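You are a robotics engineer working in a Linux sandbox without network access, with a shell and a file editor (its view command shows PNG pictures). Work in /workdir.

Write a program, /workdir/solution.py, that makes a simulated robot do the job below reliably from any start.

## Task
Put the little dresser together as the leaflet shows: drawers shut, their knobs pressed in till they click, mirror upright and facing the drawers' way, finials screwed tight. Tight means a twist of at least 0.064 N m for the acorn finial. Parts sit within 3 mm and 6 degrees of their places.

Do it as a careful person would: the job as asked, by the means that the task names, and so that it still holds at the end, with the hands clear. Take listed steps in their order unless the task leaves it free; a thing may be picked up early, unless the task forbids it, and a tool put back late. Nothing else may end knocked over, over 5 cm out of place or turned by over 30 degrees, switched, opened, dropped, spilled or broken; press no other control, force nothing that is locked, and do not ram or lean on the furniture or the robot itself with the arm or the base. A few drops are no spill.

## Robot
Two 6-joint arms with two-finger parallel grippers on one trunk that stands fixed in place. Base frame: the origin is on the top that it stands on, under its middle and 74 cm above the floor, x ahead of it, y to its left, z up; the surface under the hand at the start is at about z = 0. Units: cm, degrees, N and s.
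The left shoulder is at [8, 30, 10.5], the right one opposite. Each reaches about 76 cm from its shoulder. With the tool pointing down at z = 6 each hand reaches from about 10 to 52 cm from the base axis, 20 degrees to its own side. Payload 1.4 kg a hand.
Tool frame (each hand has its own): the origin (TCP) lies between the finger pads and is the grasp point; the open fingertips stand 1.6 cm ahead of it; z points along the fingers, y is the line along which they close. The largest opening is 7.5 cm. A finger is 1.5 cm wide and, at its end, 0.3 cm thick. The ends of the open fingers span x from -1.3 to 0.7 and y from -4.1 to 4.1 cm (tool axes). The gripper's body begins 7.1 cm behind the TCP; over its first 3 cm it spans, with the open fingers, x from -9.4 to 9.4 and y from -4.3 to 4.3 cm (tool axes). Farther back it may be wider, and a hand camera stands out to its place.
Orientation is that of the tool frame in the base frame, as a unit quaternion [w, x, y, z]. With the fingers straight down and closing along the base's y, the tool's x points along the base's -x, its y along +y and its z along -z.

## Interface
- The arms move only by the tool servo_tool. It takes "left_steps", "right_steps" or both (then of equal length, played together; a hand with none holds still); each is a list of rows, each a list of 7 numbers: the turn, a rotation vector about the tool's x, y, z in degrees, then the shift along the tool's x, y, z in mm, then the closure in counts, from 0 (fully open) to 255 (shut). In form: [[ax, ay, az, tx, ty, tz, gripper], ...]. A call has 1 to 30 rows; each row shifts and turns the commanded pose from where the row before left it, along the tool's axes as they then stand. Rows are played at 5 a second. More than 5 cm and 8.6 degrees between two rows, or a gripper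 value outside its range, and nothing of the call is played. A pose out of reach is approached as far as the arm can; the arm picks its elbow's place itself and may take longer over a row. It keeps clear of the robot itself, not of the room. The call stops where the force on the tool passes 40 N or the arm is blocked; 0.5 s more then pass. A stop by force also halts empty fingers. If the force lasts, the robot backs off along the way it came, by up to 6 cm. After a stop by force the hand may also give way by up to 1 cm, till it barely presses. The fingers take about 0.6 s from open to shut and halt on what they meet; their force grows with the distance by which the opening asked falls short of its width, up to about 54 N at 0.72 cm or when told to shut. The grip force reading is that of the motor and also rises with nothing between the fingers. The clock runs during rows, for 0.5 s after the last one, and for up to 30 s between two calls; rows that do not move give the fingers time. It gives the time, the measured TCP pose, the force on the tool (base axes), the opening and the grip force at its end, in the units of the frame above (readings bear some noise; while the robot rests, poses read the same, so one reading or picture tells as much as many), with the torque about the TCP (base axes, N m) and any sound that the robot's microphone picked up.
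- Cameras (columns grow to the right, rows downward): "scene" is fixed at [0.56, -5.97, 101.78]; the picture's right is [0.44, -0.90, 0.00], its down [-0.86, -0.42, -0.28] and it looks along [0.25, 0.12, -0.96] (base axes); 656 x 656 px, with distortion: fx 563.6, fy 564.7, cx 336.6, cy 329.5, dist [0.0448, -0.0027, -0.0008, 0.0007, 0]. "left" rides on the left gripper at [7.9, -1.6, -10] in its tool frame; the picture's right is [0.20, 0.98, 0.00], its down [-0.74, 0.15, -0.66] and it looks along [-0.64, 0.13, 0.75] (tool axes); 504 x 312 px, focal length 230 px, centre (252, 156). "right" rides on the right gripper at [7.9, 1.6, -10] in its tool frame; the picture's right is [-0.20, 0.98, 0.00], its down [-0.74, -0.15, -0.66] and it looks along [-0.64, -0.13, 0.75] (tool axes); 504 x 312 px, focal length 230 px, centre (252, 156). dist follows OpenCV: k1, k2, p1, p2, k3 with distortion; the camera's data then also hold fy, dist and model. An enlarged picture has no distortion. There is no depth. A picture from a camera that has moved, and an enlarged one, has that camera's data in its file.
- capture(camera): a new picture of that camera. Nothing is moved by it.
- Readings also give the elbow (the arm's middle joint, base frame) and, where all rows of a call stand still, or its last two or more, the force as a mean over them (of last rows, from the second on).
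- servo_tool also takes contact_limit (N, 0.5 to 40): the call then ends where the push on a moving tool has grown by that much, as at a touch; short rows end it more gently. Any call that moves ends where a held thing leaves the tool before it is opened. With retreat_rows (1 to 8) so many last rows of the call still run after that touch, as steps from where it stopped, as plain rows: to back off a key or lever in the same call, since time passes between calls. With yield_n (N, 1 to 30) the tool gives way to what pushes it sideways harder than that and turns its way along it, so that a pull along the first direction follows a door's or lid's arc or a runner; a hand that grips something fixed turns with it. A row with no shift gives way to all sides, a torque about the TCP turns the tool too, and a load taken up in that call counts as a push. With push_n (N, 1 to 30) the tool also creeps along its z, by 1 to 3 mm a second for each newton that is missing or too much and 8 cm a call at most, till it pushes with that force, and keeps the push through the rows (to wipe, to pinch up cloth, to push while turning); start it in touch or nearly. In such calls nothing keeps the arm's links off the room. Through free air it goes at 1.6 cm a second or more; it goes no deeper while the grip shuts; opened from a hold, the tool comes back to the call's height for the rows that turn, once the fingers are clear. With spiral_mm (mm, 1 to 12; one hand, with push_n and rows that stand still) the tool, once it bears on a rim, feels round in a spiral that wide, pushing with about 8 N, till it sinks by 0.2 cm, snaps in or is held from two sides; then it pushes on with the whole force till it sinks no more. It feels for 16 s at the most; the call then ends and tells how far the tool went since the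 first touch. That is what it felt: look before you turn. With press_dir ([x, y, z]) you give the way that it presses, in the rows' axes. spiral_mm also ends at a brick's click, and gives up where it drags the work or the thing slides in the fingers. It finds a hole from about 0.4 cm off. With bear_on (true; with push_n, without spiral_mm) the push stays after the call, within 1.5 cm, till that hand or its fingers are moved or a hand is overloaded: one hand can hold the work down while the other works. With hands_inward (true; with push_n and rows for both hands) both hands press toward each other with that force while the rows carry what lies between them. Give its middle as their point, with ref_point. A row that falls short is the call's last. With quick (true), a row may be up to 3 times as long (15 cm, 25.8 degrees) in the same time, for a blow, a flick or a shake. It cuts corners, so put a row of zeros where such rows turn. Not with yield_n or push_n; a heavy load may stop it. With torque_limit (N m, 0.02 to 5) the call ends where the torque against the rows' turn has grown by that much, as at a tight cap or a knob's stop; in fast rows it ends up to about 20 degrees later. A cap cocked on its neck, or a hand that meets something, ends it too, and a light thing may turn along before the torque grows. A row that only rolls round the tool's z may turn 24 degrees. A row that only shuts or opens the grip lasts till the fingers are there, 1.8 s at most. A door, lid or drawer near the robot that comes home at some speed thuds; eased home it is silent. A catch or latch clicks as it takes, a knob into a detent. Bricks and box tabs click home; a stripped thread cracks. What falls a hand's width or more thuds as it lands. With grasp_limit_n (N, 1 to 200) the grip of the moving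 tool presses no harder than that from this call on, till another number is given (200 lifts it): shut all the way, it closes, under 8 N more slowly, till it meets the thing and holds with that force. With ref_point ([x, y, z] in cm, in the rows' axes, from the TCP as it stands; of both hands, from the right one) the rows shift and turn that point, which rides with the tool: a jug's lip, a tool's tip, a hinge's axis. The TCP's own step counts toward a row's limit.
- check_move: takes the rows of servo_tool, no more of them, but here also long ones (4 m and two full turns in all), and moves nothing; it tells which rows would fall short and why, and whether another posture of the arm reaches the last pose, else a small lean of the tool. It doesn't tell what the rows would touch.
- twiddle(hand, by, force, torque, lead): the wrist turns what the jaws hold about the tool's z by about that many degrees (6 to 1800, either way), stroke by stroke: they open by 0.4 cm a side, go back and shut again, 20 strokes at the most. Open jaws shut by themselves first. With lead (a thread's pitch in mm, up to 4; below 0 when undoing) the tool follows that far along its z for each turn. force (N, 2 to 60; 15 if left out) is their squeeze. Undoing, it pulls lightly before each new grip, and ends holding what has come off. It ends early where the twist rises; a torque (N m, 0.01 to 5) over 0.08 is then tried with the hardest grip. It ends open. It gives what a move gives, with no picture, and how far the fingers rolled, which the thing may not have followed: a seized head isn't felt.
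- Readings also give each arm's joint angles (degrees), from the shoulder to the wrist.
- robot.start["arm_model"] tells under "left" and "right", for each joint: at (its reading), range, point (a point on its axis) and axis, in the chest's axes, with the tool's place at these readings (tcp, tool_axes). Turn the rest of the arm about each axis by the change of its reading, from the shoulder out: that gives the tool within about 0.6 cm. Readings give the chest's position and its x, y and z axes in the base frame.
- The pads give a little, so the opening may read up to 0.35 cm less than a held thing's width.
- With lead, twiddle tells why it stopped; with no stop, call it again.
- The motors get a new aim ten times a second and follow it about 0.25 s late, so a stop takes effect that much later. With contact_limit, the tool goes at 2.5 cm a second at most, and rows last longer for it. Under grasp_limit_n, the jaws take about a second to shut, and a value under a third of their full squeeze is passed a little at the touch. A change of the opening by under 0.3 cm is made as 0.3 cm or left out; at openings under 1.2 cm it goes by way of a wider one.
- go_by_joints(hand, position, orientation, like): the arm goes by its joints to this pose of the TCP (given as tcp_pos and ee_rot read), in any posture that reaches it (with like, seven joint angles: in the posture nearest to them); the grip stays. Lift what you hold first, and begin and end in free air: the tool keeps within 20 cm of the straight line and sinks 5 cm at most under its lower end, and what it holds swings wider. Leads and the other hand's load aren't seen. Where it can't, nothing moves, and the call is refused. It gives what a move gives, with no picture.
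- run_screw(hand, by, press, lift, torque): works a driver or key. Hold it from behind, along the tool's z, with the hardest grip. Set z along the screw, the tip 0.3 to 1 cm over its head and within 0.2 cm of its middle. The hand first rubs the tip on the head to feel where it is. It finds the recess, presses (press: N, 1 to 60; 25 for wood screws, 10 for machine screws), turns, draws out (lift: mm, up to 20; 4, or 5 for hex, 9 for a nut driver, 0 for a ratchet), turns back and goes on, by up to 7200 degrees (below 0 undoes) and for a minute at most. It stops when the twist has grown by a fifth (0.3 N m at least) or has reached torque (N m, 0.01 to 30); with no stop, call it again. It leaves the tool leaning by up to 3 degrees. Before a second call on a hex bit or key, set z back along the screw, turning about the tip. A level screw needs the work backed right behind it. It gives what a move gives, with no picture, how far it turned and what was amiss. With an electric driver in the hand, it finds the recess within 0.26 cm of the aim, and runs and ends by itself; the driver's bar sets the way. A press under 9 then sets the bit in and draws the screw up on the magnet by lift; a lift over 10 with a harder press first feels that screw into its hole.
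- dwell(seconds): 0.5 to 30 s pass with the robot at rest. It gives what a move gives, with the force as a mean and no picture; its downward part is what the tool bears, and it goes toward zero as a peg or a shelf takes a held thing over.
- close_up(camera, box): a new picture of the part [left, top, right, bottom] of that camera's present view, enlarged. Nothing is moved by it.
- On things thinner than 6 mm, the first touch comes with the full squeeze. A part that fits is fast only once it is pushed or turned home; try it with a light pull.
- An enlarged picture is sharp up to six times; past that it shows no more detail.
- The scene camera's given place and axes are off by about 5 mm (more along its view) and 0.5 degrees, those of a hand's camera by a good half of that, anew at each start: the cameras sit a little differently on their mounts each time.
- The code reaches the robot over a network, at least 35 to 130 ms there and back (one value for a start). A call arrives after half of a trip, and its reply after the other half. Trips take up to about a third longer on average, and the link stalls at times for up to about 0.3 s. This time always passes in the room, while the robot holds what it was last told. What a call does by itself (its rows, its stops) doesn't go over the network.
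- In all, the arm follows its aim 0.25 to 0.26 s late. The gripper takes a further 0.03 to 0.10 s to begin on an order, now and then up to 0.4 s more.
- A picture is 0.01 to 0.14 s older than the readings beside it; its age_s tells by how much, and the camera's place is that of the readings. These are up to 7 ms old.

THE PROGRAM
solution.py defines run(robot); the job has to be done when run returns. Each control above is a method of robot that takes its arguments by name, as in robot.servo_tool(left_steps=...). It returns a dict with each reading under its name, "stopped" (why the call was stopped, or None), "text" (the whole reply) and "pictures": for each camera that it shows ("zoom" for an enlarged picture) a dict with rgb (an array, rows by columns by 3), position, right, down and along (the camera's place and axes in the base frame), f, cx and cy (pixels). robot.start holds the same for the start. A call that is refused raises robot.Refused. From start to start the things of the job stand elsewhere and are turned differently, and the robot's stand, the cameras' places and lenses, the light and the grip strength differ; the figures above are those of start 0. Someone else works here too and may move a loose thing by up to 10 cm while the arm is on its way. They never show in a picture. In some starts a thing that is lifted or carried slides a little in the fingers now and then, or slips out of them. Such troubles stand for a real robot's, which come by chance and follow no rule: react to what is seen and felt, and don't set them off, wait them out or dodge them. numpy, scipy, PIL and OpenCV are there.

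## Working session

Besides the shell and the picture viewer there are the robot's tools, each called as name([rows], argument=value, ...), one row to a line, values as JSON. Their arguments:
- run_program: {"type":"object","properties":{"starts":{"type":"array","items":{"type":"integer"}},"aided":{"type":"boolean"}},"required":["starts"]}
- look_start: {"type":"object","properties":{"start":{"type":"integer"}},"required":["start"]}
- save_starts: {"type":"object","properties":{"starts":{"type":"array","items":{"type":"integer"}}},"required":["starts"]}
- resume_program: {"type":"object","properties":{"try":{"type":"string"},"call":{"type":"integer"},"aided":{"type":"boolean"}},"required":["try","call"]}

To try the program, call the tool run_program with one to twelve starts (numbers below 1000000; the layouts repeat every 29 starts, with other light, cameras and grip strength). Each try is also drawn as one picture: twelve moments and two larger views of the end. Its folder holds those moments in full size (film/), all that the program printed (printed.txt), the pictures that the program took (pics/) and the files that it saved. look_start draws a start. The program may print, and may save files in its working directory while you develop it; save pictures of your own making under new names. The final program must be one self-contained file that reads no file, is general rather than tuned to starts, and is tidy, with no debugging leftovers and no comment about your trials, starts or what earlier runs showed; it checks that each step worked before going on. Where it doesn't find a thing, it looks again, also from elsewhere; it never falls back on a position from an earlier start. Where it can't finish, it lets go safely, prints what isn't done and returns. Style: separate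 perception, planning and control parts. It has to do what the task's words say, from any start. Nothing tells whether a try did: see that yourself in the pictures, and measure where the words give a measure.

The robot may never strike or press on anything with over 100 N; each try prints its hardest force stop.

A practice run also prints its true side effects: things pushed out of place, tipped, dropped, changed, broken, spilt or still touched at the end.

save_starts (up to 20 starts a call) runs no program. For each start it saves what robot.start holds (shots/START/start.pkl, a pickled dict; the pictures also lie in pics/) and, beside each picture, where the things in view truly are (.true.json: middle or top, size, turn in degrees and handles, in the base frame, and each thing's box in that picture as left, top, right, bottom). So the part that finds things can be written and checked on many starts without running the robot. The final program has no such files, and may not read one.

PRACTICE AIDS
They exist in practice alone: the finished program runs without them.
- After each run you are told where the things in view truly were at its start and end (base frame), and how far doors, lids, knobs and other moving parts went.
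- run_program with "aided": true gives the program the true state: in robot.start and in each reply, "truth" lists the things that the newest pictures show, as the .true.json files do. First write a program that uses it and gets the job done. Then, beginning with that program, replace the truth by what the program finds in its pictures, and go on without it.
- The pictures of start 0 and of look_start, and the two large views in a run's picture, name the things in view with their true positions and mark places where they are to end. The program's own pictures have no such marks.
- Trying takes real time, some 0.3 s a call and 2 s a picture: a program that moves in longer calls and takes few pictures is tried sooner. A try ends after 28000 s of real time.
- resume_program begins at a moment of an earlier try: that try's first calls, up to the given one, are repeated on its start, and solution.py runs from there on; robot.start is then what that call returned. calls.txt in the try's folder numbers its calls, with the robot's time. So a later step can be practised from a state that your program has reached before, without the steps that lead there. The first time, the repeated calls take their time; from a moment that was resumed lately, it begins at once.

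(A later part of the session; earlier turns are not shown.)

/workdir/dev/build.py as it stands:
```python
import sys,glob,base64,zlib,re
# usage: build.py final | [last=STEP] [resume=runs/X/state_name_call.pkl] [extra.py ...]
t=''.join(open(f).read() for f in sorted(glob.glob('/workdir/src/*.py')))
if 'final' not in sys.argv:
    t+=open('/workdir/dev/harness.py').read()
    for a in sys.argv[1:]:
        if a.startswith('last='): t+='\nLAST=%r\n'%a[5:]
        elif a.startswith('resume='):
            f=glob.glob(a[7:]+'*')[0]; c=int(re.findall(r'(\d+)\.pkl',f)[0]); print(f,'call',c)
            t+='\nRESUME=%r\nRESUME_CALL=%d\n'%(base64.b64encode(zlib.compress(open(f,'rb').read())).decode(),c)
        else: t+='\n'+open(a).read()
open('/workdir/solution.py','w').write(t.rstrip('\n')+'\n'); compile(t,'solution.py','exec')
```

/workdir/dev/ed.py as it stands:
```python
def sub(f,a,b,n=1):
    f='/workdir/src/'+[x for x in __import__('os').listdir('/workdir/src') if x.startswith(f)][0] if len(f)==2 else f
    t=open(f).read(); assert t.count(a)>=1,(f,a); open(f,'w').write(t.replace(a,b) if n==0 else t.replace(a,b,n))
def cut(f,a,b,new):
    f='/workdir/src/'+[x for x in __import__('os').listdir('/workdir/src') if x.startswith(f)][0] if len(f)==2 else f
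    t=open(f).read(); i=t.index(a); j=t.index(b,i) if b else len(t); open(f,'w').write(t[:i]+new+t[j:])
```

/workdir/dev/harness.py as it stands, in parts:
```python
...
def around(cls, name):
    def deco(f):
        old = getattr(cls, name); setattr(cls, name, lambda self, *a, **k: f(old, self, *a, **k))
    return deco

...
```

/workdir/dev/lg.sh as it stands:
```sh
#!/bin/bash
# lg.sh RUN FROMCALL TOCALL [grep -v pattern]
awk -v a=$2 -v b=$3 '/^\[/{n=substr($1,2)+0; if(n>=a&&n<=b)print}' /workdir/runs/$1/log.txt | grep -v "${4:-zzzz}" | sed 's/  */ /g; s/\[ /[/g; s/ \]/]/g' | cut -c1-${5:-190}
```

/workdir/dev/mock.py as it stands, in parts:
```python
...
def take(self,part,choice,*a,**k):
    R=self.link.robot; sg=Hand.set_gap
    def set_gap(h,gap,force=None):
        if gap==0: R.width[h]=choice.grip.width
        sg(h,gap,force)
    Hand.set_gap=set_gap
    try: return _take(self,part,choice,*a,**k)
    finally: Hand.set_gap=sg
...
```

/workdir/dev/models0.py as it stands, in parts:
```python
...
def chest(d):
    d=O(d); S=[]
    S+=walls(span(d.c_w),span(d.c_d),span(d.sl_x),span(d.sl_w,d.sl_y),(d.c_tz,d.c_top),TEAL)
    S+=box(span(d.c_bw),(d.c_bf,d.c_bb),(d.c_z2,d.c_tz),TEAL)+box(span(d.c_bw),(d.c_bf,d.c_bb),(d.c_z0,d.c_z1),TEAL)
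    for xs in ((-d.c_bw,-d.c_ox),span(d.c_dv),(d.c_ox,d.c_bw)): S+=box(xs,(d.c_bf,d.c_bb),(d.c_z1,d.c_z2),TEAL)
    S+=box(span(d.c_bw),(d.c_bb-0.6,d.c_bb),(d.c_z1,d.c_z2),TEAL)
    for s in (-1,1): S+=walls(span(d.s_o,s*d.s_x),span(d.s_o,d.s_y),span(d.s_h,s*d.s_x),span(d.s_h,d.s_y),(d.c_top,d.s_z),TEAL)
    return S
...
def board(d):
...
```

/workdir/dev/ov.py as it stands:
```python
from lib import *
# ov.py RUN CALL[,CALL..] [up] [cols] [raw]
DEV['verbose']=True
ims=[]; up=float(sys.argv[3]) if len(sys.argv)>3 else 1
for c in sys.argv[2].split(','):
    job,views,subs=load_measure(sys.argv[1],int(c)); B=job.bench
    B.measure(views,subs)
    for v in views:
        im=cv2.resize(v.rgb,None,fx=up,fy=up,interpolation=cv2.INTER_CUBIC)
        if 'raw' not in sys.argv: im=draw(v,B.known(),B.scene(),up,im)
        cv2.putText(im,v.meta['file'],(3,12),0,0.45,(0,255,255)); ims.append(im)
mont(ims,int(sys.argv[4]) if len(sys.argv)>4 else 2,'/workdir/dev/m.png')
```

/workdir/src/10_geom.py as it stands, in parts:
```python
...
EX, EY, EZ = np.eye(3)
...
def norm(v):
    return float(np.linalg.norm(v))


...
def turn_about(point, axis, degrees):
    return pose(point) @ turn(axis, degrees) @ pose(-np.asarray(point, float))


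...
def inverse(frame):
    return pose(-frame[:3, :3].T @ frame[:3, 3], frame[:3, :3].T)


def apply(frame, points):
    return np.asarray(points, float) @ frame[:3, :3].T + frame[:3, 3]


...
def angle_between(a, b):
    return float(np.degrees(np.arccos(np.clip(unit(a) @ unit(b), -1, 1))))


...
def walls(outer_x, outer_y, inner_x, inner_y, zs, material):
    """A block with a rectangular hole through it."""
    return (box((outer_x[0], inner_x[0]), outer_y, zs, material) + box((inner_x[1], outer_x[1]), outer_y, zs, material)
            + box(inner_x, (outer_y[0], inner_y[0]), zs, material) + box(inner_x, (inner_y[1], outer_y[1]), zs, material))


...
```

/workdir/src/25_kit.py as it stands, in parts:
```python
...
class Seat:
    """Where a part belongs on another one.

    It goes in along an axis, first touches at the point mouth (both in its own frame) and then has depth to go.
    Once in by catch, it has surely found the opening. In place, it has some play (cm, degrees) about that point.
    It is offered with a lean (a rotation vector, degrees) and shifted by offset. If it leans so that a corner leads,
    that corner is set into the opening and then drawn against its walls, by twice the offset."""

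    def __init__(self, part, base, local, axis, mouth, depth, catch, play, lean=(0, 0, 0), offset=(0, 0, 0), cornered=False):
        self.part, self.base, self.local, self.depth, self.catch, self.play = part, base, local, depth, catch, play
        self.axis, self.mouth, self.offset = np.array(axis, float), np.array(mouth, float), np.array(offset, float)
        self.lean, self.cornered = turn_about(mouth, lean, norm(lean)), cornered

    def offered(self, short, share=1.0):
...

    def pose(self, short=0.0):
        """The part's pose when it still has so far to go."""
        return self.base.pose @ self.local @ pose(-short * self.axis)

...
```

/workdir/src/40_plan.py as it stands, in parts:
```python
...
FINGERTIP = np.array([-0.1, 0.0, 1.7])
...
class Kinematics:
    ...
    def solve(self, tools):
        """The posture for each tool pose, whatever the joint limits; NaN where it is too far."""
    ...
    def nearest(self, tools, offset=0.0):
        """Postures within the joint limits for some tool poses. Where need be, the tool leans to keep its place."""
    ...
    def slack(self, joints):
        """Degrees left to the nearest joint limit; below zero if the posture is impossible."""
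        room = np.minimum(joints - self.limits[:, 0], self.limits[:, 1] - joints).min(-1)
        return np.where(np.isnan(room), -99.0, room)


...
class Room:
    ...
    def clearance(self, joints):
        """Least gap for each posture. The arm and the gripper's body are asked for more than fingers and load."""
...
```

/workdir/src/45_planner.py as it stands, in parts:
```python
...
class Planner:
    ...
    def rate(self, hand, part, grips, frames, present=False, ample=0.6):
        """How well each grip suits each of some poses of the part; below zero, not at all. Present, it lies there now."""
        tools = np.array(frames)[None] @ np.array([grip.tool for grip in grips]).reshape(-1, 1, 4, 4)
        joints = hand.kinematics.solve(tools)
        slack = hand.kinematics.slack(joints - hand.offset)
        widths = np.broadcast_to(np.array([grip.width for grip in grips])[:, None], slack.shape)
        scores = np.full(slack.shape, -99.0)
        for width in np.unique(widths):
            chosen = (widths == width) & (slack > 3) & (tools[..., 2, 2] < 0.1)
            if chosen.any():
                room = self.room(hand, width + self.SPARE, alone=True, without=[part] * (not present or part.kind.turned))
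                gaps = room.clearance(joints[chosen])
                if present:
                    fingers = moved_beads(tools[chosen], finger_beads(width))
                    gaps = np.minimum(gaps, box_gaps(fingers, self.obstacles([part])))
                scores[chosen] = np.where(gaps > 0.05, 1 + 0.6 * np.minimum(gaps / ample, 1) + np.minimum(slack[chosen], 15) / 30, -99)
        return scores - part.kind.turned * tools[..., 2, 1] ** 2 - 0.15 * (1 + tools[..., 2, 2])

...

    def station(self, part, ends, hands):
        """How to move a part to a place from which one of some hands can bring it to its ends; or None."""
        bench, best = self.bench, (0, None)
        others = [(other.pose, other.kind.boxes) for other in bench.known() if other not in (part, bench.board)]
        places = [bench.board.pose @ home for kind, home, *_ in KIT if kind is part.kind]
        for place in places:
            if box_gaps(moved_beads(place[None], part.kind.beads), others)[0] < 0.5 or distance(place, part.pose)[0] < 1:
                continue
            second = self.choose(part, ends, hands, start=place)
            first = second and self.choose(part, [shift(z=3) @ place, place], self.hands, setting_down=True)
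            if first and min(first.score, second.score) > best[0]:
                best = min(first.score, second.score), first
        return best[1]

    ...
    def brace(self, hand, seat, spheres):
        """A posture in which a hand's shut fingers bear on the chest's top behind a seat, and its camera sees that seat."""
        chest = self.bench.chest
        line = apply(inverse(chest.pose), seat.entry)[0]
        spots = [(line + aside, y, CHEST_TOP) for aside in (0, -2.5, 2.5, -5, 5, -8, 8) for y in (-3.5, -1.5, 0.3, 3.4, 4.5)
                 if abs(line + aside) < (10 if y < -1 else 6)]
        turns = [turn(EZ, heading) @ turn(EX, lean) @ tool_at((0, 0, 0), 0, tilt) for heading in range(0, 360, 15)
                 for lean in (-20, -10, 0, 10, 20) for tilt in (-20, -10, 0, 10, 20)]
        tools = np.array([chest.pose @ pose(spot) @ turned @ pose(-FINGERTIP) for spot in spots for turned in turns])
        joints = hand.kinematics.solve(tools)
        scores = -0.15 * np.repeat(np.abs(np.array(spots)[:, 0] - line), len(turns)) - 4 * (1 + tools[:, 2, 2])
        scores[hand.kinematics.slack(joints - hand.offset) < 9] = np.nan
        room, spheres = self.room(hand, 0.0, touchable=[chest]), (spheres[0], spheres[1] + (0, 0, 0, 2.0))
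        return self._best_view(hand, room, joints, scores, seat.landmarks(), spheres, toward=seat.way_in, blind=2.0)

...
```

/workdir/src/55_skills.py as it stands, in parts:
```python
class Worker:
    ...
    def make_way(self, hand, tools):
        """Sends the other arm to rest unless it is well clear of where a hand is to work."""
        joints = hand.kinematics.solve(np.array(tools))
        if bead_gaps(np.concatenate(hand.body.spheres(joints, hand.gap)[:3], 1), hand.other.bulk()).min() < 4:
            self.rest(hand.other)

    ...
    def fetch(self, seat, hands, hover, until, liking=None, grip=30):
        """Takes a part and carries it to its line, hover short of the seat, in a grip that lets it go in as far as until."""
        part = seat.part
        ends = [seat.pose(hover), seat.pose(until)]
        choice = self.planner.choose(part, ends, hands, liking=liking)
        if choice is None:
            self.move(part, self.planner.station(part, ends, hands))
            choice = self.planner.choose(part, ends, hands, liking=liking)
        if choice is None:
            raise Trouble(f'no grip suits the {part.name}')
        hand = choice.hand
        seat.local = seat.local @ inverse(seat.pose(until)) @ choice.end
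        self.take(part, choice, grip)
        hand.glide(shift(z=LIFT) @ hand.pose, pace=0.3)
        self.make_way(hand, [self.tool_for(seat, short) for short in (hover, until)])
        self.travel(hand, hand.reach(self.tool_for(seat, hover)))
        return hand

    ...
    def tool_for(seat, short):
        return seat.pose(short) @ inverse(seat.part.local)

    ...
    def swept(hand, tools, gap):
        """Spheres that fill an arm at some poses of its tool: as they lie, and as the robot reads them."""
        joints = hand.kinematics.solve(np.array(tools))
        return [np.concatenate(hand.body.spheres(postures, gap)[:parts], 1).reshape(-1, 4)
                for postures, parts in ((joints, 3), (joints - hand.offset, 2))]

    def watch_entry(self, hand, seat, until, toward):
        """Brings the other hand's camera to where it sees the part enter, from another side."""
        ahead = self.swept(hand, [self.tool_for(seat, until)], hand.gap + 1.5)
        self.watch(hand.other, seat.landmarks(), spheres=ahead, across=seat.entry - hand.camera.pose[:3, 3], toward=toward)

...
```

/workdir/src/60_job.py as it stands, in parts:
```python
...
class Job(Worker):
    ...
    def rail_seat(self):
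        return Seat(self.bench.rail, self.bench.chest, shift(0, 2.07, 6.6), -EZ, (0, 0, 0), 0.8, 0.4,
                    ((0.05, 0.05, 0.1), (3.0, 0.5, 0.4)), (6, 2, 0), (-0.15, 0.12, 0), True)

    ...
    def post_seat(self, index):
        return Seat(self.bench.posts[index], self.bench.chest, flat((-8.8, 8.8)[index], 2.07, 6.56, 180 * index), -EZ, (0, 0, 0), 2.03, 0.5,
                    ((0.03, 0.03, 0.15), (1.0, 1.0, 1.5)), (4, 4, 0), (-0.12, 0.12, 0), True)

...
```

```bash
cd /workdir/dev; python3 - <<'E'
from ed import *
sub('45',"spheres[1] + (0, 0, 0, 2.0))","spheres[1] + (0, 0, 0, 1.0))")
sub('45',"if abs(line + aside) < (10 if y < -1 else 6)]","if abs(line + aside) < (10.5 if y < -1 or y > 4 else 6)]")
sub('45',"for lean in (-20, -10, 0, 10, 20) for tilt in (-20, -10, 0, 10, 20)]","for lean in range(-30, 31, 10) for tilt in range(-30, 31, 10)]")
E
cat > showbrace.py <<'E'
@around(Worker,'brace')
def _(old,self,hand,seat,*a,**k):
    old(self,hand,seat,*a,**k); l=inverse(self.bench.chest.pose)@hand.bracing
    print('   brace',seat.part.name,apply(l,FINGERTIP).round(1),'tilt %.0f'%angle_between(l[:3,2],-EZ),end=';')
E
(python3 mock.py showbrace.py 0 5 3 4 > /tmp/a.txt 2>&1 & python3 mock.py showbrace.py 17 19 11 13 > /tmp/b.txt 2>&1; wait); cat /tmp/a.txt /tmp/b.txt | sed 's/\[[0-9]* [0-9]*s\] TIGHT [a-z]* 0.[23] .*//' | tr -d '\n' | sed 's/wall [0-9]*/\n/g; s/  */ /g' | cut -c1-600
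```

```text
0 [17 33s] TIGHT right -0.2 ['travel', 'brace', 'put_drawer'] brace drawer [7.8 4.5 7.4] tilt 30; brace drawer [2.7 3.4 7.4] tilt 41; brace knob [ 5.3 -1.5 7.4] tilt 0; brace knob [-5.3 0.3 7.4] tilt 10;[138 317s] TIGHT left -0.8 ['fetch', 'put_rail'][139 319s] TIGHT left -0.2 ['travel', 'fetch', 'put_rail'][163 383s] TIGHT left -1.3 ['settle', 'line_up', 'enter', 'put_post'][164 385s] TIGHT left -1.1 ['enter', 'put_post'][168 395s] TIGHT left -0.8 ['push_home', 'put_post'][186 443s] TIGHT left 0.0 ['settle', 'line_up', 'enter', 'put_post'][198 466s] end pics 104 cpu 10 
 brace drawer [7.8 4.5 7.4] tilt 22; brace drawer [-5.3 3.4 7.4] tilt 22; brace knob [5.3 0.3 7.4] tilt 14; brace knob [-5.3 0.3 7.4] tilt 14;[192 440s] end pics 104 cpu 9 
 brace drawer [10.3 4.5 7.4] tilt 22; brace drawer [-5.3 3.4 7.4] tilt 22; brace knob [5.3 0.3 7.4] tilt 14; brace knob [-5.3 0.3 7.4] tilt 10;[196 458s] end pics 104 cpu 9 
 [27 56s] TIGHT right -0.1 ['travel', 'brace', 'put_drawer'] brace drawer [5.3 4.5 7.4] tilt 14; brace drawer [2.7 3.4 7.4] tilt 28; brace knob [ 5.3 -1.5 7.4] tilt 0; brace knob [-5.3 0.3 7.4] tilt 10;[204 485s] end pics 107 cpu 9 
 [18 38s] TIGHT right -0.1 ['travel', 'brace', 'put_drawer'] brace drawer [5.3 3.4 7.4] tilt 14; brace drawer [-5.3 3.4 7.4] tilt 22; brace knob [5.3 0.3 7.4] tilt 10; brace knob [-5.3 0.3 7.4] tilt 22;[161 361s] TIGHT left -0.0 ['settle', 'line_up', 'enter', 'put_post'][162 364s] TIGHT left -0.3 ['enter', 'put_post'][195 444s] end pics 104 cpu 9 
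 brace drawer [5.3 3.4 7.4] tilt 22; brace drawer [-5.3 3.4 7.4] tilt 22; brace knob [2.8 0.3 7.4] tilt 28; brace knob [-5.3 0.3 7.4] tilt 14;[195 451s] end pics 104 cpu 10 
 brace drawer [7.8 4.5 7.4] tilt 36; brace drawer [-5.3 4.5 7.4] tilt 22; brace knob [5.3 3.4 7.4] tilt 36; brace knob [-2.8 -1.5 7.4] tilt 31;[181 411s] TIGHT left 0.0 ['enter', 'put_post'][185 420s] TIGHT left -0.2 ['push_home', 'put_post'][191 431s] end pics 104 cpu 8 
 [18 38s] TIGHT right 0.1 ['travel', 'brace', 'put_drawer'] brace drawer [5.3 4.5 7.4] tilt 14; brace drawer [2.7 3.4 7.4] tilt 36; brace knob [ 5.3 -1.5 7.4] tilt 0; brace knob [-5.3 0.3 7.4] tilt 10;[164 385s] TIGHT left -1.5 ['settle', 'line_up', 'enter', 'put_post'][165 388s] TIGHT left -1.7 ['enter', 'put_post'][169 398s] TIGHT left -1.4 ['push_home', 'put_post'][174 406s] TIGHT left -1.2 ['let_go', 'leave', 'put_post'][191 454s] TIGHT left 0.0 ['push_home', 'put_post'][197 465s] end pics 104 cpu 9 
```

```bash
cd /workdir/dev; python3 - <<'E'
from ed import *
sub('45',"scores = -0.15 * np.repeat(","scores = -0.3 * np.repeat(")
sub('45','''        return scores - part.kind.turned * tools[..., 2, 1] ** 2 - 0.15 * (1 + tools[..., 2, 2])''',
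'''        far = np.linalg.norm(tools[..., :2, 3] - hand.kinematics.points[0, :2], axis=-1)
        return scores - part.kind.turned * tools[..., 2, 1] ** 2 - 0.15 * (1 + tools[..., 2, 2]) - far / 60''')
sub('45',"np.where(gaps > 0.05, 1 + 0.6","np.where(gaps > 0.05, 3 + 0.6")
cut('25','''    It is offered with a lean''','''    def pose(self, short=0.0):''','''    It is offered with a lean (a rotation vector in degrees) and shifted by an offset. With no offset given, it leans
    so that a corner leads: that corner is set well inside the opening and then drawn against its walls."""

    def __init__(self, part, base, local, axis, mouth, depth, catch, play, lean=(0, 0, 0), offset=None):
        self.part, self.base, self.local, self.depth, self.catch, self.play = part, base, local, depth, catch, play
        self.axis, self.mouth, self.lean = np.array(axis, float), np.array(mouth, float), np.array(lean, float)
        self.cornered, self._offset = offset is None and self.lean.any(), np.array(offset or (0, 0, 0), float)

    @property
    def offset(self):
        return 0.13 * np.sign(np.cross(self.lean, self.axis)) if self.cornered else self._offset

    def offered(self, short, share=1.0):
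        """The part's pose with its lean and a share of its offset."""
        return self.pose(short) @ pose(share * self.offset) @ turn_about(self.mouth, self.lean, norm(self.lean))

''')
sub('60',"(6, 2, 0), (-0.15, 0.12, 0), True)","(6, 2, 0))")
sub('60',"(4, 4, 0), (-0.12, 0.12, 0), True)","(4, 4, 0))")
sub('55','''        self.take(part, choice, grip)
''','''        self.take(part, choice, grip)
        if seat.cornered:
            self.planner.pick_corner(hand, seat)
''')
sub('45','''    def station(self''','''    def pick_corner(self, hand, seat):
        """Lets that corner of a held part lead which suits the arm best."""
        def ease(lean):
            seat.lean = lean
            joints = hand.kinematics.solve(seat.offered(seat.depth + 0.6) @ inverse(seat.part.local))
            return hand.kinematics.slack(joints - hand.offset) + 5 * min(room.clearance(joints)[0], 1)

        room = self.room(hand, alone=True)
        seat.lean = max([seat.lean * (a, b, 1) for a in (1, -1) for b in (1, -1)], key=ease)

    def station(self''')
sub('55','''        ahead = self.swept(hand, [self.tool_for(seat, until)], hand.gap + 1.5)
''','''        frames = seat.offered(seat.depth + 0.6), seat.pose(until)
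        ahead = self.swept(hand, [frame @ inverse(seat.part.local) for frame in frames], hand.gap + 1.5)
''')
sub('55','''        joints = hand.kinematics.solve(np.array(tools))
        return [np.concat''','''        joints = hand.kinematics.nearest(tools, hand.offset)
        return [np.concat''')
E
cat > showbrace.py <<'E'
@around(Worker,'brace')
def _(old,self,hand,seat,*a,**k):
    old(self,hand,seat,*a,**k); l=inverse(self.bench.chest.pose)@hand.bracing
    print(' B',apply(l,FINGERTIP)[:2].round(1),'%.0f'%angle_between(l[:3,2],-EZ),end=';')
@around(Worker,'take')
def _(old,self,part,choice,*a,**k):
    print(' T',part.name,choice.hand.side[0],choice.grip.point[[0,2]],'%.0f'%angle_between((choice.start@choice.grip.tool)[:3,2],-EZ),end=';'); old(self,part,choice,*a,**k)
E
cat > mk.sh <<'E'
#!/bin/bash
# mk.sh "extras" starts...
x=$1; shift; a=(); b=(); i=0; for s in "$@"; do if ((i++%2)); then b+=($s); else a+=($s); fi; done
cd /workdir/dev; (python3 mock.py $x ${a[@]} > /tmp/a.txt 2>&1 & python3 mock.py $x ${b[@]} > /tmp/b.txt 2>&1; wait)
cat /tmp/a.txt /tmp/b.txt | sed 's/\[[0-9]* [0-9]*s\] TIGHT [a-z]* \(0.[0-3]\|-0.[0-2]\) .*//' | tr -d '\n' | sed 's/wall [0-9]*/\n/g; s/  */ /g; s/\[ /[/g; s/ \]/]/g' | tr -d "'" | cut -c1-${W:-700}
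E
chmod +x mk.sh; ./mk.sh showbrace.py 0 5 13 17
```

```text
0 T chest l [-8.8 8.35] 0; T drawer l [0. 0.7] 2; B [7.8 4.5] 30; T drawer l [0. 0.7] 2; B [2.7 3.4] 41; T knob l [0. -1.5] 50; B [5.3 -1.5] 0; T knob l [0. -1.5] 5; T knob l [0. -1.5] 50; B [-5.3 0.3] 10; T rail r [0. 2.6] 25; T post r [0. 13.6] 50; T post r [0. 11.6] 40;[193 450s] end pics 104 cpu 9 
 T chest l [-8.8 8.35] 0; T drawer l [0. 0.7] 5; B [5.3 4.5] 14; T drawer l [0. 0.7] 2; B [2.7 3.4] 36; T knob l [0. -1.5] 50; B [5.3 -1.5] 0; T knob l [0. -1.5] 0; T knob l [0. -1.5] 50; B [-5.3 0.3] 10; T rail r [0. 2.6] 25; T post l [0. 11.6] 65;[163 380s] TIGHT left -0.3 [settle, line_up, enter, put_post] T post r [0. 11.6] 50;[197 465s] end pics 104 cpu 8 
 T chest r [8.8 8.35] 0; T drawer l [0. 0.7] 5; B [7.8 4.5] 22; T drawer l [0. 0.7] 2; B [-5.3 3.4] 22; T knob l [0. -1.5] 50; B [5.3 0.3] 14; T knob l [0. -1.5] 0; T knob l [0. -1.5] 50; B [-5.3 0.3] 14; T rail r [0. 2.6] 20; T post r [0. 11.6] 45; T post r [0. 11.6] 35;[191 435s] end pics 104 cpu 8 
 T chest l [-8.8 8.35] 0; T drawer l [0. 0.7] 2; B [5.3 3.4] 14; T drawer l [0. 0.7] 10; B [-5.3 3.4] 22; T knob l [0. -1.5] 45; B [5.3 0.3] 10; T knob l [0. -1.5] 0; T knob l [0. -1.5] 45; B [-5.3 0.3] 22; T rail r [0. 2.6] 20; T post r [0. 11.6] 45; T post r [0. 13.7] 45;[193 435s] end pics 104 cpu 8 
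```

```bash
cd /workdir/dev; cat > skip.py <<'E'
_steps=Job.steps
def steps(self):
    def wrap_(name,step):
        def f():
            if name.startswith(('drawer','knob')) and self.bench.board.pose[0,3]<32.5: return
            step()
        return f
    return [(n,wrap_(n,s)) for n,s in _steps(self)]
Job.steps=steps
E
cd ..; python3 dev/build.py dev/skip.py
```

```text
(no output)
```

run_program(starts=[0,5,17])

```text
start 0: the program ran to its end; ended at 228 s after 157 calls; force stops 0; side effects: mini gallery is still touched; picture: runs/023_start0/film.png
truly, at the start (base frame, cm): little teal chest middle [26.8, 3.8, 4.9], turned -90.0 degrees; little drawer middle [21.5, 24.2, 2.8], turned -90.0 degrees; little drawer middle [35.0, 24.3, 2.8], turned -90.0 degrees; scalloped rail middle [26.4, -19.7, 2.4], turned -90.0 degrees; mirror post middle [19.3, -14.3, 8.4], turned -90.0 degrees; mirror post middle [19.4, -20.3, 8.4], turned 90.0 degrees; arched mirror middle [34.4, -19.7, 7.8], turned -90.0 degrees; brass drawer knob middle [20.7, 35.3, 2.4], turned -90.0 degrees; brass drawer knob middle [28.7, 35.3, 2.4], turned -90.0 degrees; acorn finial middle [16.5, -26.1, 1.8], turned 158.0 degrees; acorn finial middle [29.7, -29.8, 1.8], turned 124.0 degrees; yellow t-shirt middle [58.9, 20.6, 3.5], its own corners (two of the hem, then the upper outer ends) [[61.3, 14.6, 0.1], [56.6, 19.7, 0.1], [60.0, 31.2, 0.1], [62.8, 23.0, 0.1]], the middle of its top edge [61.0, 22.2, 7.7], 17% lying open; dresser leaflet middle [58.4, -11.0, 13.3], turned -90.0 degrees; dresser project board middle [28.7, 3.8, 1.4], turned -90.0 degrees
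truly, at the end (base frame, cm): little teal chest middle [35.1, 3.8, 4.9], turned -90.0 degrees; little drawer middle [21.5, 24.2, 2.8], turned -90.0 degrees; little drawer middle [35.0, 24.3, 2.8], turned -90.0 degrees; scalloped rail middle [37.2, 4.2, 9.8], turned -90.0 degrees; mirror post middle [19.3, -14.3, 8.4], turned -90.0 degrees; arched mirror middle [34.4, -19.7, 7.8], turned -90.0 degrees; brass drawer knob middle [20.8, 35.3, 2.4], turned -90.0 degrees; brass drawer knob middle [28.8, 35.3, 2.4], turned -90.0 degrees; dresser project board middle [28.7, 3.8, 1.4], turned -90.0 degrees; dresser leaflet middle [58.4, -11.0, 13.3], turned -90.0 degrees; yellow t-shirt middle [58.9, 20.6, 3.5], its own corners (two of the hem, then the upper outer ends) [[61.3, 14.6, 0.1], [56.6, 19.7, 0.1], [60.0, 31.2, 0.1], [62.8, 23.0, 0.1]], the middle of its top edge [61.0, 22.2, 7.7], 17% lying open
[157 228s] FAILED rail Trouble('the rail would not go in')
[157 228s] end pics 60 cpu 19 wall 449

start 5: the program ran to its end; ended at 204 s after 125 calls; force stops 0; side effects: none; picture: runs/023_start5/film.png
truly, at the start (base frame, cm): little teal chest middle [31.2, 1.8, 4.9], turned -84.0 degrees; little drawer middle [28.0, 20.3, 2.8], turned -92.0 degrees; little drawer middle [41.5, 19.9, 2.8], turned -92.0 degrees; scalloped rail middle [31.3, -23.7, 2.4], turned -92.0 degrees; mirror post middle [24.4, -18.1, 8.4], turned -92.0 degrees; mirror post middle [23.4, -23.6, 8.3], turned 88.0 degrees; arched mirror middle [39.3, -24.0, 7.8], turned -92.0 degrees; brass drawer knob middle [27.8, 31.4, 2.4], turned -92.0 degrees; brass drawer knob middle [35.7, 31.2, 2.4], turned -92.0 degrees; acorn finial middle [17.8, -29.3, 1.3],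 turned -119.0 degrees; acorn finial middle [30.7, -37.2, 1.3], turned -106.0 degrees; yellow t-shirt middle [63.9, 15.6, 3.5], its own corners (two of the hem, then the upper outer ends) [[66.3, 9.6, 0.1], [61.6, 14.7, 0.1], [65.0, 26.2, 0.1], [67.8, 18.0, 0.1]], the middle of its top edge [66.0, 17.2, 7.7], 17% lying open; dresser project board middle [34.5, -0.4, 1.4], turned -92.0 degrees; dresser leaflet middle [63.0, -14.7, 13.3], turned -89.0 degrees; armchair leaflet middle [49.5, -26.6, -21.2], turned 0.0 degrees
truly, at the end (base frame, cm): little teal chest middle [35.0, -0.1, 4.9], turned -93.0 degrees; little drawer middle [33.4, -5.3, 4.6], turned -93.0 degrees; little drawer middle [33.9, 5.2, 4.6], turned -93.0 degrees; scalloped rail middle [31.3, -23.8, 2.4], turned -92.0 degrees; mirror post middle [24.4, -18.1, 8.4], turned -92.0 degrees; mirror post middle [23.4, -23.6, 8.3], turned 88.0 degrees; arched mirror middle [39.3, -24.0, 7.8], turned -92.0 degrees; brass drawer knob middle [27.8, 31.4, 2.4], turned -92.0 degrees; brass drawer knob middle [35.7, 31.1, 2.4], turned -92.0 degrees; acorn finial middle [17.8, -29.3, 1.3], turned -114.0 degrees; acorn finial middle [30.7, -37.2, 1.3], turned -106.0 degrees; dresser project board middle [34.5, -0.4, 1.4], turned -92.0 degrees; dresser leaflet middle [63.0, -14.7, 13.3], turned -89.0 degrees; yellow t-shirt middle [63.9, 15.6, 3.5], its own corners (two of the hem, then the upper outer ends) [[66.3, 9.6, 0.1], [61.6, 14.7, 0.1], [65.0, 26.2, 0.1], [67.8, 18.0, 0.1]], the middle of its top edge [66.0, 17.2, 7.7], 17% lying open
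[125 204s] FAILED knob0 Trouble('the knob is not where it was')
[125 204s] end pics 49 cpu 22 wall 408

start 17: the program ran to its end; ended at 81 s after 41 calls; force stops 0; side effects: mini gallery is still touched; picture: runs/023_start17/film.png
truly, at the start (base frame, cm): little teal chest middle [27.0, 1.1, 4.9], turned -18.0 degrees; little drawer middle [23.7, 19.3, 2.8], turned -91.0 degrees; little drawer middle [37.2, 19.1, 2.8], turned -91.0 degrees; scalloped rail middle [27.7, -24.8, 2.4], turned -91.0 degrees; mirror post middle [20.8, -19.2, 8.4], turned -91.0 degrees; arched mirror middle [35.7, -24.9, 7.8], turned -91.0 degrees; brass drawer knob middle [23.2, 30.3, 2.4], turned -91.0 degrees; brass drawer knob middle [31.2, 30.2, 2.4], turned -91.0 degrees; acorn finial middle [12.6, -21.1, 1.2], turned 139.0 degrees; acorn finial middle [29.4, -13.1, 1.8], turned -109.0 degrees; dresser leaflet middle [57.6, -18.3, 13.3], turned -90.0 degrees; yellow t-shirt middle [58.9, 15.6, 3.5], its own corners (two of the hem, then the upper outer ends) [[61.3, 9.6, 0.1], [56.6, 14.7, 0.1], [60.0, 26.2, 0.1], [62.8, 18.0, 0.1]], the middle of its top edge [61.0, 17.2, 7.7], 17% lying open; dresser project board middle [30.5, -1.3, 1.4], turned -91.0 degrees
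truly, at the end (base frame, cm): little teal chest middle [35.4, -1.4, 4.9], turned -90.0 degrees; little drawer middle [23.7, 19.3, 2.8], turned -91.0 degrees; little drawer middle [37.2, 19.1, 2.8], turned -91.0 degrees; scalloped rail middle [37.4, -1.1, 9.9], turned -90.0 degrees; mirror post middle [20.8, -19.2, 8.4], turned -91.0 degrees; mirror post middle [20.7, -25.2, 8.4], turned 89.0 degrees; arched mirror middle [35.7, -24.9, 7.8], turned -91.0 degrees; brass drawer knob middle [23.2, 30.3, 2.4], turned -91.0 degrees; brass drawer knob middle [31.2, 30.2, 2.4], turned -91.0 degrees; acorn finial middle [12.6, -21.1, 1.2], turned 139.0 degrees; acorn finial middle [29.1, -13.1, 1.8], turned -102.0 degrees; dresser project board middle [30.5, -1.3, 1.4], turned -91.0 degrees; dresser leaflet middle [57.6, -18.3, 13.3], turned -90.0 degrees; yellow t-shirt middle [58.9, 15.6, 3.5], its own corners (two of the hem, then the upper outer ends) [[61.3, 9.6, 0.1], [56.6, 14.7, 0.1], [60.0, 26.2, 0.1], [62.8, 18.0, 0.1]], the middle of its top edge [61.0, 17.2, 7.7], 17% lying open
[41 81s] FAILED rail Trouble('the rail or its seat is not where it was')
[41 81s] end pics 13 cpu 12 wall 130
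```

```bash
cd /workdir; dev/lg.sh 023_start0 12 75 | cut -c1-170; echo; dev/lg.sh 023_start17 30 45; dev/lg.sh 023_start5 118 126
```

```text
[12 26s] measure 1 chest ev 0.80/160 mv 0.69/0.0 hands 0.24/0.3 0.00/0.0 cpu 0.1
[12 26s] take chest left z [0. -0. -1.] x [0.01 1. -0.] depth 1.0 score 2.53
[13 28s] gap left 4.359999999999999 None -> 4.4 0.0
[14 29s] travel left to [36.19 12.99 13.41] q [-35. 22. -14. -8. 0. -55.] left [-0.02 -0.61 0.7 -0.71 0.03 -0.47] cpu 0.0
[15 29s] measure 1 chest ev 0.83/161 mv 0.07/0.2 hands 0.07/0.1 0.00/0.0 cpu 0.1
[16 31s] glide left want [-0.2 -0.81 4.49 -4.27 0.02 -0.54] left [-0.1 0.07 -0.69 0.37 0.13 0.53] err [0.05 -0.09 0.26]
[17 31s] measure 1 chest ev 0.70/201 mv 0.02/0.0 hands 0.04/0.1 0.00/0.0 cpu 0.1
[18 32s] glide left want [-0.14 0.06 3.69 -4.06 0.12 0.51] left [0.06 0.03 0.08 0.14 0.02 -0.01] err [-0.05 0.09 -0.04]
[19 34s] gap left 0 45 -> 3.0 44.7
[20 35s] glide left want [0.62 1.82 -2.55 0.87 -0.09 0.07] left [0.07 0.3 -0.4 -0.55 -0.18 -0.01] err [0.32 -0.23 -0.05]
[22 38s] gap left 4.6 None -> 4.7 0.1
[23 39s] glide left want [-0. 0.18 -5.93 5.75 -0. 0.] left [0.01 0.14 0.1 -0.19 -0.01 -0.01] err [0.04 -0.02 -0.13]
[24 39s] measure 1 chest ev 0.80/158 mv 0.22/0.4 hands 0.06/0.1 0.00/0.0 cpu 0.1
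[24 39s] == drawer0
[24 39s] == drawer1
[24 39s] == knob0
[24 39s] == knob1
[24 39s] == rail
[24 39s] take rail right z [-0. 0.42 -0.91] x [0. -0.91 -0.42] depth 0.7 score 6.61
[25 41s] gap right 2.2 None -> 2.23 0.0
[25 41s] near limit right [0.4 25. -22.5 -2.8 0.9 1.]
[27 49s] travel right to [25.36 -20.21 9.23] q [20. -17. 34. -27. 23. 68.] left [0.25 -0.06 -1.15 0.83 0.66 0.29] cpu 0.1
[28 49s] measure 1 rail ev 0.75/104 mv 0.05/0.5 hands 0.00/0.0 0.60/0.4 cpu 0.1
[29 51s] glide right want [-0.43 0.55 2.98 -2.78 1. 1.06] left [0.1 -0.07 -0.23 0.29 0.19 -0.14] err [-0.06 0.08 0.13]
[30 51s] measure 1 rail ev 0.72/256 mv 0.02/0.2 hands 0.00/0.0 0.15/0.4 cpu 0.1
[31 54s] glide right want [-0.06 2.58 8.44 -10.82 0.18 -0.24] left [-0.19 0.06 -0.52 0.83 0.18 0.41] err [-0.01 -0.04 0.19]
[32 56s] gap right 0 30 -> 0.72 43.1
[33 58s] glide right want [-0. -2.09 -6. 8.1 0. 0.] left [0.12 -0.25 0.66 -1.21 -0.11 -0.1] err [0.17 0.08 -0.19]
[34 63s] travel left to [26.49 30.55 19.53] q [0. -28. 22. -24. 0. 0.] left [-2.31 4.95 -2.81 1.01 -0.07 -3.85] cpu 0.0
[36 71s] travel right to [36.32 4.14 13.44] q [45. 32. -28. -23. 17. 41.] left [-0.14 0.19 0.42 0.04 -0.58 0.08] cpu 0.1
[37 74s] travel left to [27.11 6.88 13.78] q [-56. -30. 51. -77. 26. 16.] left [4.04 -0.15 -1.61 3.24 -1.71 -1.1] cpu 0.0
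[41 74s] measure 4 rail ev 0.56/699 mv 0.36/1.1 chest ev 0.54/683 mv 0.18/0.1 hands 0.36/1.5 0.43/0.9 cpu 0.5
[41 74s] check rail in -2.21 aside [0.03 0.17 0.] turn [0.2 -0.2 0.5]
[42 78s] glide right want [1.47 -7.15 15.77 -14.38 -3.22 -0.85] left [0.22 -0.76 -0.74 0.01 -0.03 -0.07] err [0.07 0.33 0.99]
[43 80s] glide right want [0.22 -0.76 -0.74 0.01 -0.03 -0.07] left [0.14 -0.09 -0.05 -0.85 -0.17 -0.07] err [0.2 0.31 0.19]
[44 81s] glide right want [0.14 -0.09 -0.05 -0.85 -0.17 -0.07] left [-0.06 -0.1 -0.04 -0.25 -0.06 0.02] err [0.13 0.05 0.13]
[46 81s] measure 2 rail ev 0.52/495 mv 0.15/0.8 chest ev 0.58/266 mv 0.04/0.2 hands 0.12/0.2 0.23/0.3 cpu 0.2
[46 81s] check rail in -0.30 aside [-0.07 -0.08 0.] turn [5.7 1. -0.1]
[47 83s] glide right want [-0.41 -0.56 0.54 -0.83 0.68 0.32] left [-0.09 -0.04 -0.47 0.48 -0.18 0.01] err [0.09 -0.08 0.23]
[48 84s] glide right want [-0.09 -0.04 -0.47 0.48 -0.18 0.01] left [-0. -0.04 -0.37 0.38 -0.01 0.01] err [0. -0.01 0.19]
[49 85s] glide right want [-0. -0.04 -0.37 0.38 -0.01 0.01] left [-0.1 0.06 -0.37 0.38 -0.02 0.01] err [0.06 -0.06 0.12]
[51 85s] measure 2 rail ev 0.50/491 mv 0.13/0.5 chest ev 0.57/273 mv 0.11/0.1 hands 0.05/0.1 0.12/0.2 cpu 0.3
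[51 85s] check rail in -0.45 aside [-0.2 -0.11 0.] turn [5.9 2.5 0.2]
[52 87s] glide right want [-0.11 0.66 -1.33 1.04 -0.39 0.09] left [-0. 0.57 -0.21 0.42 0.12 0.08] err [-0.07 -0.03 -0.37]
[53 88s] glide right want [-0. 0.57 -0.21 0.42 0.12 0.08] left [-0.11 0.57 0.3 0.02 -0.08 0.09] err [0.01 -0.16 -0.61]
[54 90s] glide right want [-0.11 0.57 0.3 0.02 -0.08 0.09] left [0.01 0.48 0.09 -0.07 -0.07 0.09] err [0.02 -0.01 -0.41]
[56 90s] measure 2 rail ev 0.52/501 mv 0.11/0.4 chest ev 0.50/346 mv 0.09/0.3 hands 0.12/0.2 0.15/0.2 cpu 0.3
[56 90s] check rail in -0.97 aside [-0.27 0.15 -0.] turn [6.3 2.8 0.3]
[57 92s] glide right want [0.09 0.53 1.65 -1.45 -0.52 -0.26] left [0.09 0.42 0.5 -0.21 -0.23 0.03] err [-0.08 -0.08 -0.58]
[58 96s] press right [-0.4 -0.4 -2.] (0, 12, 0.5) moved [-0.18 0.06 0.09] turned [1.2 -0.8 0.2]
[60 96s] measure 2 rail ev 0.56/502 mv 0.14/0.1 chest ev 0.49/302 mv 0.09/0.1 hands 0.02/0.0 0.08/0.1 cpu 0.2
[60 96s] check rail in -0.45 aside [-0.39 0.22 -0.] turn [6.7 3.1 0.1]
[61 100s] press right [0. -0. -2.] (0.15, 14, np.int64(1)) moved [0.03 0.01 -0.13] turned [0.7 -1.5 0.1]
[62 103s] press right [0. -0. -2.] (0.35, 14, 1) moved [-0.14 0.1 -0.08] turned [1. -1.3 0.3]
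[63 107s] press right [0. -0. -2.] (0.6, 14, 1) moved [0.07 -0. 0.02] turned [1.3 -1.1 0.1]
[65 107s] measure 2 rail ev 0.55/480 mv 0.16/1.5 chest ev 0.58/286 mv 0.12/0.0 hands 0.06/0.1 0.13/0.2 cpu 0.2
[65 107s] check rail in -0.21 aside [-0.51 0.19 -0.] turn [0.8 -0.2 0.1]
[67 111s] glide right want [0.74 -6.76 10.46 -8.84 -2.47 0.1] left [-0.16 -0.37 0.27 0.27 -0.2 0.05] err [-0.01 -0.29 0.09]
[68 112s] glide right want [-0.16 -0.37 0.27 0.27 -0.2 0.05] left [0.3 -0.34 0.17 0.04 0.21 0.05] err [-0.28 0.14 0.16]
[69 113s] glide right want [0.3 -0.34 0.17 0.04 0.21 0.05] left [-0.15 0.35 -0.82 0.54 0. 0.05] err [0.18 0.01 0.13]
[71 113s] measure 2 rail ev 0.49/497 mv 0.17/0.9 chest ev 0.61/290 mv 0.07/0.1 hands 0.04/0.0 0.11/0.2 cpu 0.2
[71 113s] check rail in -0.28 aside [0.01 0.05 0.] turn [5.9 1.2 -0.2]
[72 115s] glide right want [-0.18 -0.29 0. -0.3 0.59 0.2] left [0.13 0.13 -0.1 0.51 0.4 -0.02] err [-0.28 0.03 -0.1]
[73 116s] glide right want [0.13 0.13 -0.1 0.51 0.4 -0.02] left [-0.21 0.03 -0.1 -0.54 -0.02 -0.1] err [0.3 0.08 0.1]
[74 118s] glide right want [-0.21 0.03 -0.1 -0.54 -0.02 -0.1] left [0.12 0.04 -0.11 -0.38 -0.02 -0.] err [0.07 0.21 0.08]

[32 68s] measure 4 rail ev 0.51/623 mv 0.57/0.4 chest ev 0.46/886 mv 0.13/0.1 hands 0.65/0.9 0.54/0.8 cpu 0.7
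[32 68s] check rail in -2.41 aside [0.56 0.49 0.] turn [0.6 0.8 1.2]
[33 72s] REPLY ['stops so far: 1'] None ['stops so far']
[33 72s] glide right want [2.39 -5.81 13.37 -13.29 -3.46 -2.74] left [-0.35 0.34 0.2 -0.57 1.13 0.56] err [0.11 0.16 -0.26]
[34 73s] REPLY ['stops so far: 1'] None ['stops so far']
[34 73s] glide right want [-0.35 0.34 0.2 -0.57 1.13 0.56] left [-0.06 0.28 -0.46 0.35 0.62 0.35] err [-0.03 0.14 0.03]
[35 74s] REPLY ['stops so far: 1'] None ['stops so far']
[35 74s] glide right want [-0.06 0.28 -0.46 0.35 0.62 0.35] left [-0.07 0.2 0.25 -0.16 0.34 0.25] err [-0.04 0.01 -0.25]
[37 74s] measure 2 rail ev 0.49/414 mv 0.21/0.7 chest ev 0.34/409 mv 0.18/0.2 hands 0.32/0.1 0.20/0.4 cpu 0.6
[37 74s] check rail in -0.64 aside [-0.15 0.22 0.] turn [6.1 1.3 -0.2]
[38 78s] REPLY ['stops so far: 1'] None ['stops so far']
[38 78s] glide right want [-0.26 -0.48 2.69 -2.48 0.73 0.22] left [-0.06 0.35 0.62 -0.58 0.51 0.01] err [-0.09 0.06 -0.52]
[39 81s] REPLY ['stops so far: 1'] None ['stops so far']
[39 81s] press right [-0.4 -0.4 -2.] (0, 12, 0.5) moved [-0.06 0. 0.12] turned [0.6 -1.6 -0.1]
[41 81s] measure 2 rail ev 0.49/428 mv 0.07/0.2 chest ev 0.00/0 mv 0.00/0.0 ABSENT hands 0.02/0.1 0.08/0.1 cpu 0.9
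[41 81s] check rail in -0.44 aside [-0.06 0.11 0.] turn [7.5 2.6 -0.2]
[41 81s] FAILED rail Trouble('the rail or its seat is not where it was')
[41 81s] Traceback (most recent call last):
[41 81s] end pics 13 cpu 12 wall 130
[118 190s] measure 4 drawer ev 0.83/366 mv 0.15/0.4 chest ev 0.70/577 mv 0.05/0.0 hands 0.06/0.1 0.07/0.1 cpu 0.7
[118 190s] check drawer in 9.60 aside [0.03 0. 0.08] turn [-0.3 -0. 0.1]
[119 194s] glide left want [-1.87 -2.63 -3.13 7.78 0.68 2.39] left [0.08 0.25 -0.16 -0.16 0.16 0.35] err [0.1 -0.07 -0.03]
[121 197s] glide right want [-0. 0.19 -4.85 4.66 0. -0.] left [0.03 -0.23 -0.27 -0.22 0.28 0.02] err [0.08 0.16 0.32]
[121 197s] == knob0
[121 197s] take knob left z [0.77 -0.02 -0.64] x [-0.64 0.02 -0.77] depth 1.25 score 7.51
[122 198s] gap left 3.4 None -> 3.4 0.0
[123 204s] travel left to [30.48 32.72 5.42] q [7. -40. 68. -78. -6. -5.] left [-4.7 3.6 -2.93 1.78 1.72 -2.39] cpu 0.1
[125 204s] measure 2 knob ev 0.00/0 mv 0.00/0.0 ABSENT hands 0.00/0.0 0.00/0.0 cpu 0.4
[125 204s] FAILED knob0 Trouble('the knob is not where it was')
[125 204s] Traceback (most recent call last):
[125 204s] end pics 49 cpu 22 wall 408
```

```bash
cd /workdir; grep -n "REPLY\|AIM" runs/023_start17/log.txt | head -4 | cut -c1-250;  grep "REPLY\|AIM" runs/023_start0/log.txt runs/023_start5/log.txt | head | cut -c1-250; dev/lg.sh 023_start17 20 31; cd dev; python3 ov.py 023_start0 41,56 1.0 3
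```

```text
36:[26 64s] REPLY ['the left forearm leant on something, up to 26 N', 'stops so far: 1', 'stopped in row 18 (left hand): the arm was blocked (forearm on something outside); the commanded pose is now the measured one'] stopped in row 18 (left hand): t
37:[27 64s] REPLY ['the left forearm leant on something, up to 12 N', 'stops so far: 1'] None ['the left forearm leant on something, up to 12 N', 'stops so far']
38:[27 64s]   AIM ANEW left [-18.62   3.37   6.34 -17.89  -0.98 -15.26] -> [0. 0. 0. 0. 0. 0.]
39:[28 68s] REPLY ['the left forearm leant on something, up to 5 N', 'stops so far: 1'] None ['the left forearm leant on something, up to 5 N', 'stops so far']
[20 43s] glide right want [-0.14 3.16 7.82 -10.26 0.29 0.36] left [0.04 -0.25 -0.58 1.05 0.15 0.11] err [-0.08 0.05 0.33]
[21 44s] glide right want [0.04 -0.25 -0.58 1.05 0.15 0.11] left [0.03 -0.04 -0.25 -0.4 0.14 0.02] err [0.31 0.09 0.14]
[22 46s] gap right 0 30 -> 0.74 41.5
[23 48s] glide right want [0. -2.06 -5.91 7.98 -0. 0.] left [0.06 -0.08 0.15 -0.77 -0.04 -0.28] err [0.23 0.03 -0.03]
[24 54s] travel left to [26.49 31.05 19.43] q [0. -28. 22. -24. 0. 0.] left [-3.11 4.65 -2.86 0.93 -0.57 -3.12] cpu 0.1
[24 54s] near limit right [2. -12.1 11.6 -2.3 25.9 82.2]
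[25 59s] travel right to [37.18 0.54 13.72] q [39. 26. -19. -23. 19. 49.] left [-2.02 -1.65 3.31 -0.27 -0.14 1.09] cpu 0.1
[26 64s] REPLY ['the left forearm leant on something, up to 26 N', 'stops so far: 1', 'stopped in row 18 (left hand): the arm was blocked (forearm on something outside); the commanded pose i
[27 64s] REPLY ['the left forearm leant on something, up to 12 N', 'stops so far: 1'] None ['the left forearm leant on something, up to 12 N', 'stops so far']
[27 64s] AIM ANEW left [-18.62 3.37 6.34 -17.89 -0.98 -15.26] -> [0. 0. 0. 0. 0. 0.]
[28 68s] REPLY ['the left forearm leant on something, up to 5 N', 'stops so far: 1'] None ['the left forearm leant on something, up to 5 N', 'stops so far']
[28 68s] travel left to [26.94 -0.73 9.12] q [-56. -13. 46. -85. -6. -44.] left [2.18 -2.11 -1.6 3.44 -0.1 -0.58] cpu 0.4
[0 0s]   measure 4 rail ev 0.56/699 mv 0.36/1.1 chest ev 0.54/683 mv 0.18/0.1 hands 0.36/1.5 0.43/0.9 cpu 1.0
[0 0s]   measure 2 rail ev 0.52/501 mv 0.11/0.4 chest ev 0.50/346 mv 0.09/0.3 hands 0.12/0.2 0.15/0.2 cpu 0.5
```

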